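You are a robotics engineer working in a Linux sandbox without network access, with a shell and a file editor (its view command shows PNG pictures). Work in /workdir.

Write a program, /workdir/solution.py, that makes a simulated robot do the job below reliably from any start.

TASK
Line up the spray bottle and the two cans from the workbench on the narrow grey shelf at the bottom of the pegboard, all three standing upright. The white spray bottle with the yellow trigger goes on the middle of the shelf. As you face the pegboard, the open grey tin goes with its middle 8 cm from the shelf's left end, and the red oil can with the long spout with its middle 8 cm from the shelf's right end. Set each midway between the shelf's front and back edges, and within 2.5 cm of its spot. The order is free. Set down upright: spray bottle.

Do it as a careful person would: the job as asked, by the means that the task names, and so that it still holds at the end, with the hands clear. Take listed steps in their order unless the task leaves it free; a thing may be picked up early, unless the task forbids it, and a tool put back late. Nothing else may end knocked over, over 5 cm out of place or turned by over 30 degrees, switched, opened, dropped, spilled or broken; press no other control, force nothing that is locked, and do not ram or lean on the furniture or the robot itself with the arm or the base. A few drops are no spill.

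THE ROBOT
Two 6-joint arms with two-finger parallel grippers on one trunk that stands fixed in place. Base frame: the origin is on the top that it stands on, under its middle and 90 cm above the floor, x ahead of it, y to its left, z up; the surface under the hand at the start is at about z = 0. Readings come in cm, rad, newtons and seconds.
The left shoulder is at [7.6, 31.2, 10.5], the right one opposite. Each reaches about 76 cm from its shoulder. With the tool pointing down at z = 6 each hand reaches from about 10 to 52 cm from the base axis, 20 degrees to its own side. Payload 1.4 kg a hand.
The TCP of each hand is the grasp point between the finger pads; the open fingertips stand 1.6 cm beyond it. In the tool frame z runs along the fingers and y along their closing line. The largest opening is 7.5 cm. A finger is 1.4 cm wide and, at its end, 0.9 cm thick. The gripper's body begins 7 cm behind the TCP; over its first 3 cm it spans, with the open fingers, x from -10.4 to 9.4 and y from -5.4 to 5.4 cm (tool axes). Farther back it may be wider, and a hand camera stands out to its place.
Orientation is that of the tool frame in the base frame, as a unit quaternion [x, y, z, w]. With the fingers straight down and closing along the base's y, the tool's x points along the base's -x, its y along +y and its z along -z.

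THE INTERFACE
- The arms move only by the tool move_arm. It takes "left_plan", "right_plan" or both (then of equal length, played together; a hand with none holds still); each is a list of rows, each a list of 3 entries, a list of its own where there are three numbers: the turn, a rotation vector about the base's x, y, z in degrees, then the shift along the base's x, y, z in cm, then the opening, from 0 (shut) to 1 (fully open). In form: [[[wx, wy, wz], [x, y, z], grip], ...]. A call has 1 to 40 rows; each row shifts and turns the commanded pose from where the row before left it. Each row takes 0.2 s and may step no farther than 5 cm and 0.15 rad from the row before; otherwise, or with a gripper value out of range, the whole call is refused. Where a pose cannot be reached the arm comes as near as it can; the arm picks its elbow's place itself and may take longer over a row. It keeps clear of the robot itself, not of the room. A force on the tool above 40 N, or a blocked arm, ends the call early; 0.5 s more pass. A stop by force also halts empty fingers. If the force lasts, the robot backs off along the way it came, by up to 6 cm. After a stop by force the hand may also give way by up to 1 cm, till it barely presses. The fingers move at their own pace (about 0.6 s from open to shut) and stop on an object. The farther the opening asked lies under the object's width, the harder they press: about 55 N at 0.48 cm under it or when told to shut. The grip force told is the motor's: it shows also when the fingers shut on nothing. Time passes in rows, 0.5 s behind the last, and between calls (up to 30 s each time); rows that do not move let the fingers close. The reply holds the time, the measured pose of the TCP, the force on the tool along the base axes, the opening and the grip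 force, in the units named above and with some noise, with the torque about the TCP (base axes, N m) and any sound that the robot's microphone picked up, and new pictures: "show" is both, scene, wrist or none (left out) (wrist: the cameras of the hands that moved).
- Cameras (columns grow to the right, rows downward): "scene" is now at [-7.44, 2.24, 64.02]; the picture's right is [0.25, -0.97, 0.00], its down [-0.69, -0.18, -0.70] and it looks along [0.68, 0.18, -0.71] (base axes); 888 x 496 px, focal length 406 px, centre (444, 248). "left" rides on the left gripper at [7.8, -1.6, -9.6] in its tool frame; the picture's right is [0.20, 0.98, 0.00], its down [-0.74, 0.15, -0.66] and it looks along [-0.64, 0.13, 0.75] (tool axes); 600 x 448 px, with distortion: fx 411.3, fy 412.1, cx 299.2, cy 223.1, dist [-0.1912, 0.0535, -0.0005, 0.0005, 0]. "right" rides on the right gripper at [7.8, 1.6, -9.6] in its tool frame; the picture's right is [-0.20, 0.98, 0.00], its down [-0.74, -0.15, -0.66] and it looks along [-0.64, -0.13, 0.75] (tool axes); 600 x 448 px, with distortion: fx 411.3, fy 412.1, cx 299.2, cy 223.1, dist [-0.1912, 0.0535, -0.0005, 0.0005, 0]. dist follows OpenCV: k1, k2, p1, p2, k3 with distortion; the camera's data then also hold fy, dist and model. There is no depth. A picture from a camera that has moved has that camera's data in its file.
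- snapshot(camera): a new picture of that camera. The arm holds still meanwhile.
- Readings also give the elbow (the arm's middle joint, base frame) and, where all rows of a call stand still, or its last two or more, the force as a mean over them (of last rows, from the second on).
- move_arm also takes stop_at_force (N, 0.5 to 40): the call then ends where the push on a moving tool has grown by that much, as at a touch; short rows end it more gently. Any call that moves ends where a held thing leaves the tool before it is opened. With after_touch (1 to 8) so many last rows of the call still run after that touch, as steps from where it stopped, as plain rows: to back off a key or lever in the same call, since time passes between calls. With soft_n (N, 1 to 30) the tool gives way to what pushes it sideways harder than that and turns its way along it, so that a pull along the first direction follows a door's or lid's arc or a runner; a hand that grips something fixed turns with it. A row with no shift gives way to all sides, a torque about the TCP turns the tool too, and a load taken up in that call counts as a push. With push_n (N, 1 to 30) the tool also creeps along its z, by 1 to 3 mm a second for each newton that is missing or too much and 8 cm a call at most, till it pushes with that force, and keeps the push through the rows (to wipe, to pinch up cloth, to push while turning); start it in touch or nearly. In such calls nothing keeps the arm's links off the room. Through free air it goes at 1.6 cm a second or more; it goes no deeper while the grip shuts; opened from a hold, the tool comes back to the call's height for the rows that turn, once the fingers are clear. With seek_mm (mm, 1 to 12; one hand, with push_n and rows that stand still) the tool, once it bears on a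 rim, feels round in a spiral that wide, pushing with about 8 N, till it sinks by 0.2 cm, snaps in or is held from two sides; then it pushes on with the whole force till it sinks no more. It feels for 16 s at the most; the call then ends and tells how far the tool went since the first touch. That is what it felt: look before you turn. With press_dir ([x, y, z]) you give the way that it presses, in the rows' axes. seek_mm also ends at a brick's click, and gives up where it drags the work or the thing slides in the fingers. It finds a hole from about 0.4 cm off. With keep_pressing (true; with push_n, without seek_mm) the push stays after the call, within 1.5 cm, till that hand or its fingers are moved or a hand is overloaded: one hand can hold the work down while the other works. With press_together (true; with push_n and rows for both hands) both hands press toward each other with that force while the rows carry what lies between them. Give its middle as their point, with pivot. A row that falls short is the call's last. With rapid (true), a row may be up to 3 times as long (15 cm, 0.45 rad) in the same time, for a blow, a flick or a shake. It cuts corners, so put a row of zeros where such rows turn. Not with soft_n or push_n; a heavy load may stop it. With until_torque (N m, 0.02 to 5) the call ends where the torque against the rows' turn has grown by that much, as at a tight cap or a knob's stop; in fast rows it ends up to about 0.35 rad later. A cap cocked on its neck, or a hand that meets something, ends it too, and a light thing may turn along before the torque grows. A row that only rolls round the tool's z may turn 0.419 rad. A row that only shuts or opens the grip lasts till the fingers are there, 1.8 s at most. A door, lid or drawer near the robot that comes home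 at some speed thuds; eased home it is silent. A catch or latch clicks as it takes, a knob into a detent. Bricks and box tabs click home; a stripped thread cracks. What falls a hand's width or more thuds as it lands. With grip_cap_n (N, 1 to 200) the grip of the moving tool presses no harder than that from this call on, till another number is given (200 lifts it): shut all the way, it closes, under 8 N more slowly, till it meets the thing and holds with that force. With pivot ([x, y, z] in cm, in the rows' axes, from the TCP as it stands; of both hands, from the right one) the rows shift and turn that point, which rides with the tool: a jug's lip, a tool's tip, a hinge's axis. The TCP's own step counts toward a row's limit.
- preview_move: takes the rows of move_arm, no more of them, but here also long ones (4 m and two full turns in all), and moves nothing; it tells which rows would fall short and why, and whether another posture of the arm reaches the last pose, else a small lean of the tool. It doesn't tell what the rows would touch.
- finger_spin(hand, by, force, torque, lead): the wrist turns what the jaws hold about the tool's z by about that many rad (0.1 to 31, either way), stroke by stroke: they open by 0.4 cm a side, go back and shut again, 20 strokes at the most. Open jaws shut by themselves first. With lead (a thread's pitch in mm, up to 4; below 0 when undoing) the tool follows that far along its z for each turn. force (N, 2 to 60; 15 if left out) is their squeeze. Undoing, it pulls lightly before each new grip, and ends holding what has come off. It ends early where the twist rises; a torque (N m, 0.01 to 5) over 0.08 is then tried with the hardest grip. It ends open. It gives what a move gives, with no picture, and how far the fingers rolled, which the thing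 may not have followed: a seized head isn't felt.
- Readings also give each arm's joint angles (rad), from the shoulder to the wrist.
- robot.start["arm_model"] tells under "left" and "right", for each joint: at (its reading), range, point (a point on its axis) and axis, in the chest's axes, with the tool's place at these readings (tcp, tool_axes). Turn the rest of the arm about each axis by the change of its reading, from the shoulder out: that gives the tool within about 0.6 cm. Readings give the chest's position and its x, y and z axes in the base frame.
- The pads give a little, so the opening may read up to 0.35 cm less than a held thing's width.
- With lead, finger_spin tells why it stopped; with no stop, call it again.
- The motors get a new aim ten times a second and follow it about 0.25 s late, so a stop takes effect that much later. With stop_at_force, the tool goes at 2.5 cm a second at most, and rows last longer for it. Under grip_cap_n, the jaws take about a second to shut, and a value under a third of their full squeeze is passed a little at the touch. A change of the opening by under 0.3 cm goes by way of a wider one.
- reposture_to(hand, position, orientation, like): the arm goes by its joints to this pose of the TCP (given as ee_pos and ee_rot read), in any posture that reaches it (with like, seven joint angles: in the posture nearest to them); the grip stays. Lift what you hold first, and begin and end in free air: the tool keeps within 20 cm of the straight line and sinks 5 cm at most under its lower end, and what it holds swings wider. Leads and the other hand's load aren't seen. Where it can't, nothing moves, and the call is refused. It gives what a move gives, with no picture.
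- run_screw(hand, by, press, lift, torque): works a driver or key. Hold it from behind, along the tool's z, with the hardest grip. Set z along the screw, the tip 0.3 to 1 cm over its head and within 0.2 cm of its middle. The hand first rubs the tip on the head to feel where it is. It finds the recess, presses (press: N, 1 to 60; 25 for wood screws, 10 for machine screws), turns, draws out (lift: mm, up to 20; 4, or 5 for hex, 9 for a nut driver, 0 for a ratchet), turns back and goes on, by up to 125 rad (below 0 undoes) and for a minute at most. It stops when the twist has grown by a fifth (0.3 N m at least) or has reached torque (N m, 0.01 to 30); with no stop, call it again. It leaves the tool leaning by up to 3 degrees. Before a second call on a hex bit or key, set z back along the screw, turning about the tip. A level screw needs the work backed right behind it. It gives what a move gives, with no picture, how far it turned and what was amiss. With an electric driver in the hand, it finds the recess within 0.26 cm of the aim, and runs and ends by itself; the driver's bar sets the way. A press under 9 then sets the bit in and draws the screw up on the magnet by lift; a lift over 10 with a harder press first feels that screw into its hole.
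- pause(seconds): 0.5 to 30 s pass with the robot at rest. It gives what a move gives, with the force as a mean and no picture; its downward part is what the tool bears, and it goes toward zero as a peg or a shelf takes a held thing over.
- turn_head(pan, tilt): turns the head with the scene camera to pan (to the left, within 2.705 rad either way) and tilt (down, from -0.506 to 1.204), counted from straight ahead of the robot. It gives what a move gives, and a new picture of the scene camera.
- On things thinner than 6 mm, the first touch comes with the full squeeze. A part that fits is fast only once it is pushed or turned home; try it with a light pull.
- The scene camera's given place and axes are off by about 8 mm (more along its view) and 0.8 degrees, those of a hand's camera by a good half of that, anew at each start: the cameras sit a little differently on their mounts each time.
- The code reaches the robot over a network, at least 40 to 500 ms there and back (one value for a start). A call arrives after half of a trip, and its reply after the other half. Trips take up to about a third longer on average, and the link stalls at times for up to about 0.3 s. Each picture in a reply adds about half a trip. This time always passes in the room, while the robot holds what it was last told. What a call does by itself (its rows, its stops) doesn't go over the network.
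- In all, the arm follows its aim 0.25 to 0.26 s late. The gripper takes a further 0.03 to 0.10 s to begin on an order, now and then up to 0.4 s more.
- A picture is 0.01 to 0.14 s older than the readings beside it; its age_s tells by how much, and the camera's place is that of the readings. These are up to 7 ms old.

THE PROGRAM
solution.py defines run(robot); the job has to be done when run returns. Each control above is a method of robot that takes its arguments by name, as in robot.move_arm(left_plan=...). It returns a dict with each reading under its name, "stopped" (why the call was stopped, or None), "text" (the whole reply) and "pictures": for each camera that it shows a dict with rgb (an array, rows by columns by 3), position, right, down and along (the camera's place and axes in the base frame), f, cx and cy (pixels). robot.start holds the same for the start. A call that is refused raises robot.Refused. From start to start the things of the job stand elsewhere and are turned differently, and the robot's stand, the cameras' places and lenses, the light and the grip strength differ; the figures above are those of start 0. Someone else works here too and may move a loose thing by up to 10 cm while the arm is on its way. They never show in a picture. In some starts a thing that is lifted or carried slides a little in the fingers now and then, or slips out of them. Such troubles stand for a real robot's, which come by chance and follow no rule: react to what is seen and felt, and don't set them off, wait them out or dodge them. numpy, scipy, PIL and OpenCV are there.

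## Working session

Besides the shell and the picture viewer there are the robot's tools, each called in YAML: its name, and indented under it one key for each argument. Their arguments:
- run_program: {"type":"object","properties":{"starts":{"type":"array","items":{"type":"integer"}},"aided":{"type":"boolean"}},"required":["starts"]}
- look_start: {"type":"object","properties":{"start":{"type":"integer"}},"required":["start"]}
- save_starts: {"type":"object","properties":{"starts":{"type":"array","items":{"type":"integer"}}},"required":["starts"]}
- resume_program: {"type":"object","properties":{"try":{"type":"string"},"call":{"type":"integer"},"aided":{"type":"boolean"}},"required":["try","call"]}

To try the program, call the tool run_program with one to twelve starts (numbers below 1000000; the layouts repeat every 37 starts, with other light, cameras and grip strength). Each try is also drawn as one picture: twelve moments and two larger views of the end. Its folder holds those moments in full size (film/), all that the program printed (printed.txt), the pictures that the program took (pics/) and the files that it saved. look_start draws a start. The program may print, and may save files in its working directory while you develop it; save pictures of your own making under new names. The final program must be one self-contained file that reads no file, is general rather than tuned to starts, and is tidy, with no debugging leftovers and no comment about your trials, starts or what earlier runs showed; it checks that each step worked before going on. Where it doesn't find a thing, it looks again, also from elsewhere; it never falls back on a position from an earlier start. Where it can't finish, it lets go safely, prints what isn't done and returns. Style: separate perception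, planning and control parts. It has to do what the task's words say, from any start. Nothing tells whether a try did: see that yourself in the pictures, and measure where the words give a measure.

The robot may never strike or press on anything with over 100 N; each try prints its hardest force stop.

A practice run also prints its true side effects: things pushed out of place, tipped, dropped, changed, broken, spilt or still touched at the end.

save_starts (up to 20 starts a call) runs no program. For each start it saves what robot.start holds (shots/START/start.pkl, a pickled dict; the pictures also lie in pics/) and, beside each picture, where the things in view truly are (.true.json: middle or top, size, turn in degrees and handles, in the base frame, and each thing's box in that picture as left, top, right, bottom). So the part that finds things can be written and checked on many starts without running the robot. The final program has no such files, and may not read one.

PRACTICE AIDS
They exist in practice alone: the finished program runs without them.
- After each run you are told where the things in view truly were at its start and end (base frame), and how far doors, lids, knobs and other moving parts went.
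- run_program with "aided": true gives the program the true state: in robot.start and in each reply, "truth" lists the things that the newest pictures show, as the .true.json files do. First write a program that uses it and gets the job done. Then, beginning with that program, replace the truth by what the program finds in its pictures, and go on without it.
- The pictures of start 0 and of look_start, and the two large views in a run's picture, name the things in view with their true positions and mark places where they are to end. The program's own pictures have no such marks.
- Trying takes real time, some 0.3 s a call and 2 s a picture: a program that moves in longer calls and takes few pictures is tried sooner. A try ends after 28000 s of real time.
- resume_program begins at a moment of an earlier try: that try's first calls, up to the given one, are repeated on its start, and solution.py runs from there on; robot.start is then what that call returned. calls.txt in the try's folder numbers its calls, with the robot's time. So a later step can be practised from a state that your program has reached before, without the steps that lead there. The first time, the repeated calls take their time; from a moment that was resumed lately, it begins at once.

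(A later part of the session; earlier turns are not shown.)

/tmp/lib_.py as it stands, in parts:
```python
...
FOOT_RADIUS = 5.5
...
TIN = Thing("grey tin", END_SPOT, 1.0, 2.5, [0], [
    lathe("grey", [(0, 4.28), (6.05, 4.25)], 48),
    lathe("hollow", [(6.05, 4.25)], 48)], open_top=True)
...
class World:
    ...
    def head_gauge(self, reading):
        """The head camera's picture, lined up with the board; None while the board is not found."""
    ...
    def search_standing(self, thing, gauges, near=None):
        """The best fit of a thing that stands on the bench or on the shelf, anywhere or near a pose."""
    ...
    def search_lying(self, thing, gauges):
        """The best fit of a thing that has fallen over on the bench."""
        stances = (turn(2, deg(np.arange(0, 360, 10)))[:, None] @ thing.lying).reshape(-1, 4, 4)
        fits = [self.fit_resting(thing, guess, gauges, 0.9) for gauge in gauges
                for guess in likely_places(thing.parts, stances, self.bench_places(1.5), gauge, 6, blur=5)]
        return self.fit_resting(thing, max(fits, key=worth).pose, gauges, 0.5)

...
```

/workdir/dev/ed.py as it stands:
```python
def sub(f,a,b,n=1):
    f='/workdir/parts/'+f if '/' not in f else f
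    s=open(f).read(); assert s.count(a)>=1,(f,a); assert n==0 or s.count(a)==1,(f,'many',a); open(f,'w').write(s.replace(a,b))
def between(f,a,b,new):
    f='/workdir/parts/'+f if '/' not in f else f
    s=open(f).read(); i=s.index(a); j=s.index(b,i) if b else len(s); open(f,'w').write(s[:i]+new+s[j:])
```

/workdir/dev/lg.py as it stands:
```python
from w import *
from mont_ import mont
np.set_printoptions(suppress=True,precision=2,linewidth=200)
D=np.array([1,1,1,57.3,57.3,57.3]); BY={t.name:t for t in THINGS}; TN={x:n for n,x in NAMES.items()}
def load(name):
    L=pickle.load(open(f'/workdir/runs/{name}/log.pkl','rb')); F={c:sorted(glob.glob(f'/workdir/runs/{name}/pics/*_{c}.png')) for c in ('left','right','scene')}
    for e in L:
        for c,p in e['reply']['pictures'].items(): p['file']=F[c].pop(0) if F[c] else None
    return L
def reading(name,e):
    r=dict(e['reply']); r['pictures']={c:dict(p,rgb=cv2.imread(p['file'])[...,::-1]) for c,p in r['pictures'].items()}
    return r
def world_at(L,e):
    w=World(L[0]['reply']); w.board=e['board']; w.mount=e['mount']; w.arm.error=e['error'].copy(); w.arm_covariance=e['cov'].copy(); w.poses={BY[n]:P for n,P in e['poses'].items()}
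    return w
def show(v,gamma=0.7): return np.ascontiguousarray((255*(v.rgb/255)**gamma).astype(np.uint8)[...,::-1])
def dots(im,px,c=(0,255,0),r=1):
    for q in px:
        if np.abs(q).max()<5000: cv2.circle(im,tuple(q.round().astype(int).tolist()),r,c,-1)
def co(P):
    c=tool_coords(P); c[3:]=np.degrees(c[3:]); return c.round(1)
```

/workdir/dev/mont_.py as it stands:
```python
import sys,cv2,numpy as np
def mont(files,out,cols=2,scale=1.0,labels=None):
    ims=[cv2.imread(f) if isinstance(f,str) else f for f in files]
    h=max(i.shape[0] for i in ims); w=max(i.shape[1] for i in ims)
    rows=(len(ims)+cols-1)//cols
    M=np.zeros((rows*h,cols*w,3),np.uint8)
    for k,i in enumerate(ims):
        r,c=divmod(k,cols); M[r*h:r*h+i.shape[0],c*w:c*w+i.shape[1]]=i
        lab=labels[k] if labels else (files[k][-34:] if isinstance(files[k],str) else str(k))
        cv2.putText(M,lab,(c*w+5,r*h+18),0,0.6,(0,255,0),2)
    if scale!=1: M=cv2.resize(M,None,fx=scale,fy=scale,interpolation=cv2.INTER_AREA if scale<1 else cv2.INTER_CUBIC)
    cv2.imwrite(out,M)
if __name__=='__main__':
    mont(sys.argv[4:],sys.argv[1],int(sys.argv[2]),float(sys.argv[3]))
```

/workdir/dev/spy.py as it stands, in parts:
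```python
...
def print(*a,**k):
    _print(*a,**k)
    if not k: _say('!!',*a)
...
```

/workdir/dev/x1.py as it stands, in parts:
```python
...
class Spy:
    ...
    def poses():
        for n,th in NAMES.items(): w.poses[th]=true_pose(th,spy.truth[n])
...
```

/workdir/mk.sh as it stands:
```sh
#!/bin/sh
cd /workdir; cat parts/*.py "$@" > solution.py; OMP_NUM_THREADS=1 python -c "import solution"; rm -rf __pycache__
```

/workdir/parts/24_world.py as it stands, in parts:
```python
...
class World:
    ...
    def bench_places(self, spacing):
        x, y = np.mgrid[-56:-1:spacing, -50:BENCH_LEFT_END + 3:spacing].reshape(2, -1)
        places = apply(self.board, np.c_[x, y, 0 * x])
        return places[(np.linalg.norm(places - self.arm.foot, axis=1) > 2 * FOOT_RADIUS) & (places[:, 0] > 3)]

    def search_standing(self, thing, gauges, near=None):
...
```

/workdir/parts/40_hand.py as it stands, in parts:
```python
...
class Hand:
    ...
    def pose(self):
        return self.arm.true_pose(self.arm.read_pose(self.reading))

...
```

```bash
cd /workdir/dev; cat > /tmp/e.py <<'EOF'
from ed import *
sub('24_world.py','''        return places[(np.linalg.norm(places - self.arm.foot, axis=1) > 2 * FOOT_RADIUS) & (places[:, 0] > 3)]
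''','''        from_feet = np.linalg.norm(places[:, None] - [self.arm.foot, self.idle_arm.foot], axis=-1).min(1)
        return places[(from_feet > 2 * FOOT_RADIUS) & (places[:, 0] > 3)]
''')
EOF
PYTHONPATH=.:$PYTHONPATH python /tmp/e.py; cat w.py | head -20; grep -n "search\|!!\|==" ../runs/036_start176/log.txt | cut -c1-200 | head -60
```

```text
import pickle,sys,time,json,glob
import numpy as np
src=''.join(open(f).read() for f in sorted(glob.glob('/workdir/parts/[123]*.py')))
import os
with open('/tmp/lib_%d'%os.getpid(),'w') as _f: _f.write(src)
os.replace('/tmp/lib_%d'%os.getpid(),'/tmp/lib_.py'); sys.path.insert(0,'/tmp'); sys.dont_write_bytecode=True
from lib_ import *
import lib_
NAMES={'nut tin':TIN,'degreaser spray bottle':BOTTLE,'oil can':OIL_CAN}
def truth(i):
    T={}
    for c in ['left','right','scene']:
        for t in json.load(open(f'/workdir/shots/{i}/pics/000_{c}.true.json'))['things']: T[t['name']]=t
    if 'pegboard shelf' not in T:
        s=T['bench scale']['centre']; T['pegboard shelf']={'top':[s[0]+5.4,s[1]+67,25.8]}
    return T
def true_pose(th,t):
    P=shift([t['centre'][0],t['centre'][1],t['foot_top_z'][0]])@turn(2,deg(t['yaw']))
    return P@shift([0.8,0,0]) if th is BOTTLE else P
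def start(i): return pickle.load(open(f'/workdir/shots/{i}/start.pkl','rb'))
9:      search gre q0.77 s1.00 err [ 0.12 -0.15  0.02] tilt 0.0/0 yaw -172 true [26.1, 27.7, 3.0] 1.8s
10:      search spr q0.82 s1.00 err [ 0.19 -0.14 -0.06] tilt 0.0/0 yaw 0 true [19.7, 15.0, 11.2] 6.6s
11:      search oil q0.82 s1.00 err [ 0.2  -0.15 -0.05] tilt 0.0/0 yaw -1 true [24.8, -7.1, 9.4] 3.2s
12:== transfer grey tin cost 24 [ 28.4  30.6   4.8 -45.    0.   36. ] -> [46.3 42.8 30.6 15.3  0.  36. ]
49:!! Looking again: a move ended early (stopped in row 10 (left hand): the held thing left the tool; the commanded pose is now the measured one).
52:!! Looking again: the grey tin is not in the fingers.
57:!! Looking again: the grey tin is not where it was thought to be.
61:      search gre q0.49 s0.51 err [  9.77 -36.65  65.26] tilt 91.1/91 yaw -37 true [12.7, 11.4, -61.0] OLD 10.1s
71:      search gre q0.50 s0.51 err [  9.73 -36.63  65.26] tilt 91.2/91 yaw -37 true [12.7, 11.4, -61.0] OLD 18.5s
73:      search gre q0.91 s0.70 err [ -7.59 -34.8   65.44] tilt 82.3/91 yaw 145 true [12.7, 11.4, -61.0] OLD 14.8s
75:== transfer oil can cost 31 [ 23.9  -6.5   9.5 -30.6   0.   10. ] -> [46.8  6.7 35.3 22.8  0.  10. ]
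176:      search gre q0.48 s0.52 err [  9.75 -36.66  65.26] tilt 91.3/91 yaw -37 true [12.7, 11.4, -61.0] OLD 11.7s
189:      search gre q0.49 s0.52 err [  9.81 -36.66  65.26] tilt 90.9/91 yaw -37 true [12.7, 11.4, -61.0] OLD 9.0s
192:== transfer spray bottle cost 57 [19.9 15.6 20.2  0.3  0.  45. ] -> [ 30.9  -1.7  20.2 -60.    0.   45. ]
280:      search gre q0.50 s0.51 err [  9.73 -36.66  65.26] tilt 91.4/91 yaw -37 true [12.7, 11.4, -61.0] OLD 6.4s
293:      search gre q0.50 s0.51 err [  9.73 -36.65  65.26] tilt 91.2/91 yaw -37 true [12.7, 11.4, -61.0] OLD 5.2s
296:== transfer spray bottle cost 6 [ 30.7  -0.7  14.2 -59.4   0.   -7. ] -> [46.1 22.8 40.  -7.2  0.  -7. ]
385:      search gre q0.50 s0.52 err [  9.71 -36.66  65.27] tilt 91.3/91 yaw -37 true [12.7, 11.4, -61.0] OLD 3.6s
398:      search gre q0.51 s0.52 err [  9.71 -36.66  65.27] tilt 91.2/91 yaw -37 true [12.7, 11.4, -61.0] OLD 3.1s
401:== transfer grey tin cost 122 [  7.4 -19.    3.2  -6.8 -29.   98.3] -> [ 27.3  -7.6   6.  -60.    0.   22. ]
439:!! Looking again: the hand camera does not show the grey tin.
475:      search gre q0.49 s0.53 err [  9.85 -36.67  65.27] tilt 90.8/91 yaw -37 true [12.7, 11.4, -61.0] OLD 6.3s
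488:      search gre q0.50 s0.52 err [  9.84 -36.69  65.26] tilt 90.7/91 yaw -37 true [12.7, 11.4, -61.0] OLD 3.4s
491:== transfer grey tin cost 137 [  7.4 -19.    3.3  -7.  -28.9  97.8] -> [ 27.3  -7.6   6.  -60.    0.   22. ]
527:!! Looking again: the hand camera does not show the grey tin.
560:      search gre q0.51 s0.51 err [  9.72 -36.66  65.26] tilt 91.3/91 yaw -37 true [12.7, 11.4, -61.0] OLD 3.7s
573:      search gre q0.50 s0.52 err [  9.79 -36.65  65.27] tilt 91.2/91 yaw -37 true [12.7, 11.4, -61.0] OLD 3.3s
576:== transfer grey tin cost 153 [  7.4 -18.9   3.4  -7.1 -28.9  99.4] -> [ 27.3  -7.5   6.  -60.    0.   24. ]
612:!! Looking again: the hand camera does not show the grey tin.
648:      search gre q0.50 s0.52 err [  9.89 -36.68  65.26] tilt 90.7/91 yaw -37 true [12.7, 11.4, -61.0] OLD 4.4s
661:      search gre q0.52 s0.52 err [  9.89 -36.67  65.26] tilt 90.7/91 yaw -37 true [12.7, 11.4, -61.0] OLD 4.0s
664:== transfer grey tin cost 172 [  7.4 -18.9   3.4  -7.1 -28.9  99.1] -> [ 27.3  -7.5   6.  -60.    0.   24. ]
702:!! Looking again: the hand camera does not show the grey tin.
739:      search gre q0.50 s0.52 err [  9.81 -36.66  65.27] tilt 90.9/91 yaw -37 true [12.7, 11.4, -61.0] OLD 2.6s
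752:      search gre q0.49 s0.52 err [  9.76 -36.63  65.26] tilt 90.7/91 yaw -38 true [12.7, 11.4, -61.0] OLD 2.7s
755:== transfer grey tin cost 190 [  7.4 -18.9   3.5  -7.1 -28.8  98.8] -> [ 27.3  -7.5   6.  -60.    0.   24. ]
784:!! Looking again: the hand camera does not show the grey tin.
816:      search gre q0.50 s0.52 err [  9.81 -36.66  65.26] tilt 90.7/91 yaw -37 true [12.7, 11.4, -61.0] OLD 3.1s
829:      search gre q0.51 s0.52 err [  9.78 -36.66  65.27] tilt 90.9/91 yaw -37 true [12.7, 11.4, -61.0] OLD 3.5s
832:== transfer grey tin cost 208 [  7.4 -18.9   3.5  -7.1 -28.8  98.7] -> [ 27.3  -7.5   6.  -60.    0.   24. ]
860:!! Looking again: the hand camera does not show the grey tin.
892:      search gre q0.51 s0.52 err [  9.82 -36.68  65.26] tilt 90.9/91 yaw -37 true [12.7, 11.4, -61.0] OLD 4.1s
905:      search gre q0.50 s0.52 err [  9.82 -36.68  65.25] tilt 90.7/91 yaw -37 true [12.7, 11.4, -61.0] OLD 5.0s
908:== transfer grey tin cost 227 [  7.4 -18.9   3.5  -7.1 -28.8  98.4] -> [ 27.3  -7.5   6.  -60.    0.   24. ]
944:!! Looking again: the hand camera does not show the grey tin.
979:      search gre q0.50 s0.52 err [  9.77 -36.64  65.25] tilt 90.8/91 yaw -38 true [12.7, 11.4, -61.0] OLD 3.9s
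992:      search gre q0.50 s0.52 err [  9.79 -36.65  65.25] tilt 90.9/91 yaw -37 true [12.7, 11.4, -61.0] OLD 5.3s
995:== transfer grey tin cost 245 [  7.5 -18.9   3.5  -7.1 -28.7  98.2] -> [ 27.3  -7.5   6.  -60.    0.   24. ]
1031:!! Looking again: the hand camera does not show the grey tin.
1066:      search gre q0.50 s0.52 err [  9.75 -36.66  65.27] tilt 91.1/91 yaw -37 true [12.7, 11.4, -61.0] OLD 3.4s
1079:      search gre q0.49 s0.52 err [  9.76 -36.66  65.27] tilt 91.2/91 yaw -37 true [12.7, 11.4, -61.0] OLD 6.1s
1082:== transfer grey tin cost 264 [  7.5 -18.9   3.5  -7.1 -28.7  98.1] -> [ 27.3  -7.5   6.  -60.    0.   24. ]
1119:!! Looking again: the hand camera does not show the grey tin.
1153:      search gre q0.51 s0.52 err [  9.86 -36.68  65.27] tilt 90.6/91 yaw -37 true [12.7, 11.4, -61.0] OLD 5.7s
1166:      search gre q0.52 s0.52 err [  9.9  -36.67  65.26] tilt 90.6/91 yaw -37 true [12.7, 11.4, -61.0] OLD 6.9s
1169:== transfer grey tin cost 283 [  7.5 -18.9   3.5  -7.2 -28.7  97.8] -> [ 27.3  -7.5   6.  -60.    0.   24. ]
1206:!! Looking again: the hand camera does not show the grey tin.
1241:      search gre q0.50 s0.52 err [  9.82 -36.67  65.27] tilt 90.9/91 yaw -37 true [12.7, 11.4, -61.0] OLD 3.1s
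1254:      search gre q0.50 s0.52 err [  9.81 -36.66  65.27] tilt 90.9/91 yaw -37 true [12.7, 11.4, -61.0] OLD 3.4s
1257:== transfer grey tin cost 302 [  7.5 -18.9   3.5  -7.2 -28.7  97.7] -> [ 27.3  -7.5   6.  -60.    0.   24. ]
```

```bash
cd /workdir/dev; sed -n 56,75p ../runs/036_start176/log.txt | cut -c1-160; cat > /tmp/t.py <<'EOF'
from lg import *
name='036_start176'; L=load(name)
for e in L:
    if e['call']=='turn_head' and e['n']>3 and e['n']<120:
        w=world_at(L,e); w.poses.pop(TIN,None)
        r=reading(name,e); g=w.head_gauge(r)
        for th in (TIN,):
            for f in (w.search_standing(th,[g]),w.search_lying(th,[g])):
                print(e['n'],r['head pan, tilt'],th.name,'q%.2f s%.2f'%(f.quality,f.seen),f.pose[:3,3])
EOF
OMP_NUM_THREADS=1 PYTHONPATH=.:$PYTHONPATH python /tmp/t.py
```

```text
      fit_resting gre q0.00 s0.84 err [17.98 14.86 64.03] tilt 0.0/91 yaw 164 true [12.7, 11.4, -61.0] OLD 0.6s
!! Looking again: the grey tin is not where it was thought to be.
32 t68 advance/next_transfer/survey/travel rows 9  [24.5 48.5 33.  22.6  0.3 41.6] w 0.01 lead [0. 0. 0. 0. 0. 0.] F [1. 1. 1.] 
33 t69 advance/next_transfer/survey/look rows 1 both [24.5 48.5 33.  22.7  0.2 41.6] w 0.01 lead [0. 0. 0. 0. 0. 0.] F [1. 1. 2.] 
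      hand_gauge holes 83 doubt [0.1 0.1 0.1 0.1 0.2 0.3] 0.1s
      search gre q0.49 s0.51 err [  9.77 -36.65  65.26] tilt 91.1/91 yaw -37 true [12.7, 11.4, -61.0] OLD 10.1s
34 t76 advance/next_transfer/survey/travel rows 7  [25.9 41.7 37.3 19.2  0.2 26.8] w 0.01 lead [0. 0. 0. 0. 0. 0.] F [ 0. -0.  0.] 
35 t77 advance/next_transfer/survey/travel/watch/look rows 1 both [25.9 41.7 37.3 19.3  0.1 26.8] w 0.01 lead [0. 0. 0. 0. 0. 0.] F [ 1. -0. -1.] 
      hand_gauge holes 128 doubt [0.1 0.1 0.1 0.1 0.1 0.1] 0.3s
36 t80 advance/next_transfer/survey/travel rows 7  [27.  35.8 41.2 16.1  0.6 13.5] w 0.01 lead [0. 0. 0. 0. 0. 0.] F [ 0. -0.  2.] 
37 t81 advance/next_transfer/survey/travel/watch/look rows 1 both [26.9 35.8 41.2 16.1  0.6 13.5] w 0.01 lead [0. 0. 0. 0. 0. 0.] F [-1.  1.  2.] 
      hand_gauge holes 152 doubt [0.1 0.1 0.1 0.1 0.1 0.1] 0.5s
38 t84 advance/next_transfer/survey/travel rows 7  [28.1 29.9 45.  13.6  0.5  0. ] w 0.01 lead [0. 0. 0. 0. 0. 0.] F [0. 0. 2.] 
39 t85 advance/next_transfer/survey/look rows 1 both [28.1 29.9 45.  13.6  0.5  0. ] w 0.01 lead [0. 0. 0. 0. 0. 0.] F [1. 1. 2.] 
      hand_gauge holes 156 doubt [0.1 0.1 0.1 0.1 0.1 0.1] 0.3s
      search gre q0.50 s0.51 err [  9.73 -36.63  65.26] tilt 91.2/91 yaw -37 true [12.7, 11.4, -61.0] OLD 18.5s
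40 t92 advance/next_transfer/survey/turn_head rows 0  [28.1 29.9 45.  13.9  0.8 -0. ] w 0.01 lead [0. 0. 0. 0. 0. 0.] F [0. 0. 1.] 
      search gre q0.91 s0.70 err [ -7.59 -34.8   65.44] tilt 82.3/91 yaw 145 true [12.7, 11.4, -61.0] OLD 14.8s
41 t98 advance/next_transfer/survey/turn_head rows 0  [28.1 29.9 45.  13.8  0.7 -0. ] w 0.01 lead [0. 0. 0. 0. 0. 0.] F [0. 1. 0.] 
== transfer oil can cost 31 [ 23.9  -6.5   9.5 -30.6   0.   10. ] -> [46.8  6.7 35.3 22.8  0.  10. ]
40 [0.351, 1.101] grey tin q0.52 s1.00 [ 23.74 -25.5    0.  ]
40 [0.351, 1.101] grey tin q0.54 s1.00 [ 19.79 -31.04   4.28]
41 [0.351, 0.702] grey tin q0.48 s0.32 [ 19.99 -27.31   0.  ]
41 [0.351, 0.702] grey tin q0.50 s0.52 [ 18.33 -24.65   4.31]
96 [0.351, 1.1] grey tin q0.53 s1.00 [ 23.02 -25.21   0.  ]
96 [0.351, 1.1] grey tin q0.54 s1.00 [ 16.64 -26.26   4.43]
97 [0.351, 0.7] grey tin q0.49 s0.28 [ 19.59 -27.06   0.  ]
97 [0.351, 0.7] grey tin q0.50 s0.52 [ 18.27 -24.59   4.33]
```

```bash
cd /workdir; cat parts/20_see.py; ./mk.sh; rm -rf dev/bak/parts_037; cp -r parts dev/bak/parts_037; wc solution.py; grep -n "truth\|pickle\|open(" solution.py
```

```text
# =============================================================================
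# Perception
# =============================================================================

DIRECTIONS = unit(np.array([d for d in itertools.product((-1, 0, 1), repeat=3) if any(d)], float))


def camera_pose(picture):
    axes = np.array([picture["right"], picture["down"], picture["along"]], float).T
    return rigid(Rotation.from_matrix(axes), picture["position"])


def sample(image, pixels):
    """Interpolated values of an image at an array of pixels."""
    flat = pixels.reshape(-1, 2).astype(np.float32)
    padded = np.resize(flat, (len(flat) // 1024 + 1, 1024, 2))
    values = cv2.remap(image, padded, None, cv2.INTER_LINEAR, borderMode=cv2.BORDER_REPLICATE)
    return values.reshape((-1,) + image.shape[2:])[:len(flat)].reshape(pixels.shape[:-1] + image.shape[2:])


class View:
    """A picture with the pose of its camera and a mask of what the robot leaves free."""

    def __init__(self, picture, pose):
        self.pose = pose
        self.rgb = np.asarray(picture["rgb"], np.float32)
        self.focal = np.array([picture["f"], picture.get("fy", picture["f"])], float)
        self.centre = np.array([picture["cx"], picture["cy"]], float)
        self.distortion = np.array(picture.get("dist", [0] * 5), float)
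        self.free = np.zeros(self.rgb.shape[:2], np.float32)
        self.free[2:-2, 2:-2] = 1
        self.shade = np.log(cv2.GaussianBlur(self.rgb.mean(2), (0, 0), 0.7) + 8)

    def project(self, points, pose=None):
        local = apply(inverse(self.pose if pose is None else pose), points)
        depth = np.maximum(local[..., 2], 0.2 * np.hypot(local[..., 0], local[..., 1]) + 1e-6)
        x, y = local[..., 0] / depth, local[..., 1] / depth
        if self.distortion.any():
            k1, k2, p1, p2, k3 = self.distortion
            r2 = x * x + y * y
            gain = 1 + r2 * (k1 + r2 * (k2 + r2 * k3)) + 2 * p1 * y + 2 * p2 * x
            x, y = x * gain + p2 * r2, y * gain + p1 * r2
        return np.stack([x, y], -1) * self.focal + self.centre

    def rays(self, pixels):
        """Directions through the pixels, in the camera's frame."""
        flat = cv2.undistortPointsIter(((pixels - self.centre) / self.focal).reshape(-1, 1, 2), np.eye(3),
                                       self.distortion, None, None, (cv2.TERM_CRITERIA_COUNT, 20, 0))
        return np.c_[flat[:, 0], np.ones(len(flat))]

    def hide(self, centres, radii):
        """Take the hull of some spheres out of the free mask."""
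        points = (centres[:, None] + np.reshape(radii, (-1, 1, 1)) * DIRECTIONS).reshape(-1, 3)
        local = apply(inverse(self.pose), points)
        pixels = self.project(points[local[:, 2] > 0.45 * np.hypot(local[:, 0], local[:, 1])])
        if len(pixels):
            cv2.fillConvexPoly(self.free, cv2.convexHull(np.rint(pixels).astype(np.int32)), 0)

    def without(self, hulls, margin):
        """A copy of the view that is blind behind the hulls of some sets of points."""
        view = copy.copy(self)
        view.free = self.free.copy()
        for points in hulls:
            view.hide(points, margin)
        return view

    def shows(self, pixels):
        return sample(self.free, pixels) > 0.99


# ---- The pegboard's holes ------------------------------------------------------

def on_board(flat):
    return np.insert(np.asarray(flat, float), 0, 0, axis=-1)


def hit_board(rays, camera):
    """Where rays of a camera, posed in the board frame, meet the board's face."""
    rays = rays @ camera[:3, :3].T
    return camera[1:3, 3] - rays[:, 1:] * camera[0, 3] / rays[:, :1]


def find_holes(view, camera, half_width):
    """Pixels and places of the dark dots on the picture, flattened onto the board's face."""
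    cell = 1 / 6
    places = np.stack(np.meshgrid(np.arange(-half_width, half_width, cell), np.arange(10, 82, cell)), -1)
    pixels = view.project(on_board(places), camera)
    shade = sample(view.shade, pixels)
    smooth = cv2.GaussianBlur(shade, (0, 0), 1.5)
    darkest = (smooth == cv2.erode(smooth, np.ones((7, 7)))) & view.shows(pixels)
    rows, columns = np.nonzero(darkest[7:-7, 7:-7])
    rows, columns = rows[:, None] + 7, columns[:, None] + 7
    angles = np.linspace(0, 2 * np.pi, 12, endpoint=False)
    around = (rows + np.rint(6.5 * np.sin(angles)).astype(int),
              columns + np.rint(6.5 * np.cos(angles)).astype(int))
    ring = smooth[around]
    dot = ((ring.min(1) - smooth[rows, columns][:, 0] > 0.04) & (np.ptp(ring, axis=1) < 0.2)
           & view.shows(pixels[around]).all(1))
    down, across = np.mgrid[-4:5, -4:5].reshape(2, -1)
    patch = rows[dot] + down, columns[dot] + across
    weights = np.clip(np.median(ring[dot], axis=1, keepdims=True) - shade[patch] - 0.02, 1e-6, None)
    return (weights[..., None] * places[patch]).sum(1) / weights.sum(1, keepdims=True)


def number_holes(places):
    """The largest patch of dots that lie a pitch apart: their indices, and columns and rows."""
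    tree, links = cKDTree(places), [[] for _ in places]
    for step in np.eye(2, dtype=int):
        misses, others = tree.query(places + HOLE_PITCH * step)
        for k in np.flatnonzero(misses < 0.7):
            links[k].append((others[k], step))
            links[others[k]].append((k, -step))
    left, best = set(range(len(places))), {}
    while len(left) > len(best):
        queue = [left.pop()]
        patch = {queue[0]: np.zeros(2, int)}
        for k in queue:
            for other, step in links[k]:
                if other not in patch:
                    patch[other] = patch[k] + step
                    queue.append(other)
        left -= set(patch)
        best = max(best, patch, key=len)
    return list(best), np.array(list(best.values()))


def hole_place(columns, rows):
    return FIRST_HOLE + HOLE_PITCH * np.stack([columns, rows], -1)


def probe_holes(view, camera, columns, rows):
    """How clearly a dark dot shows at places of the grid, from 0 to 1, and whether they are in sight."""
    probes = np.array([[0, 0], [0.9, 0], [-0.9, 0], [0, 0.9], [0, -0.9]])
    pixels = view.project(on_board(hole_place(columns, rows)[..., None, :] + probes), camera)
    shade = sample(view.shade, pixels)
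    depth = np.sort(shade[..., 1:] - shade[..., :1], axis=-1)[..., 1]
    return np.clip(depth / 0.12, 0, 1), view.shows(pixels).all(-1)


def edge_evidence(view, camera, offsets):
    """Log odds that the board's outline fits the picture if the camera is shifted by whole holes."""
    across, up = reach = np.abs(offsets).max(0)
    dots, seen = probe_holes(view, camera, *np.mgrid[-across:HOLE_COLUMNS + across, -up:HOLE_ROWS + up])
    votes = seen * (3 * dots - 1.2)
    return np.array([votes[column:column + HOLE_COLUMNS, row:row + HOLE_ROWS].sum()
                     for column, row in reach - offsets])


def register(view, camera, doubt, clutter=()):
    """Correct a camera's pose in the board frame by the holes that it sees.

    Doubt is how far off it may be along the board, in y and z.  Holes that are
    missing behind the clutter's hulls do not count as the board's edge.  Gives
    the pose, its information matrix and the count of holes, or None if too few show.
    """
    places = find_holes(view, camera, 45 + 2 * doubt[0])
    if len(places) < 10:
        return None
    used, numbers = number_holes(places)
    if len(used) < 8 or np.ptp(numbers, axis=0).min() < 1:
        return None
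    rays = view.rays(view.project(on_board(places), camera))
    numbers = numbers + np.rint(np.median((places[used] - FIRST_HOLE) / HOLE_PITCH - numbers, axis=0))
    step, leeway = np.zeros(6), np.array([10, 10, 10, 0.1, 0.1, 0.1])

    def misfit(step):
        misses = hit_board(rays[used], nudge(camera, step)) - FIRST_HOLE - HOLE_PITCH * numbers
        return np.r_[misses.ravel() / 0.07, step / leeway]

    for _ in range(3):
        fit = least_squares(misfit, step, loss="soft_l1", x_scale=leeway)
        step = fit.x
        counted = (hit_board(rays, nudge(camera, step)) - FIRST_HOLE) / HOLE_PITCH
        used = np.flatnonzero(HOLE_PITCH * np.linalg.norm(counted - np.rint(counted), axis=1) < 0.3)
        numbers = np.rint(counted[used])
    if len(used) < max(8, 0.5 * len(places)):
        return None
    reach = np.ceil(3 * np.asarray(doubt) / HOLE_PITCH + np.abs(step[1:3]) / HOLE_PITCH).astype(int)
    offsets = np.mgrid[-reach[0]:reach[0] + 1, -reach[1]:reach[1] + 1].reshape(2, -1).T
    surprise = 0.5 * (((step[1:3] + HOLE_PITCH * offsets) / doubt) ** 2).sum(1)
    evidence = edge_evidence(view.without(clutter, 1.0), nudge(camera, step), offsets)
    step[1:3] += HOLE_PITCH * offsets[np.argmax(evidence - surprise)]
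    return nudge(camera, step), fit.jac.T @ fit.jac, len(used)
 1997 11443 97138 solution.py
```

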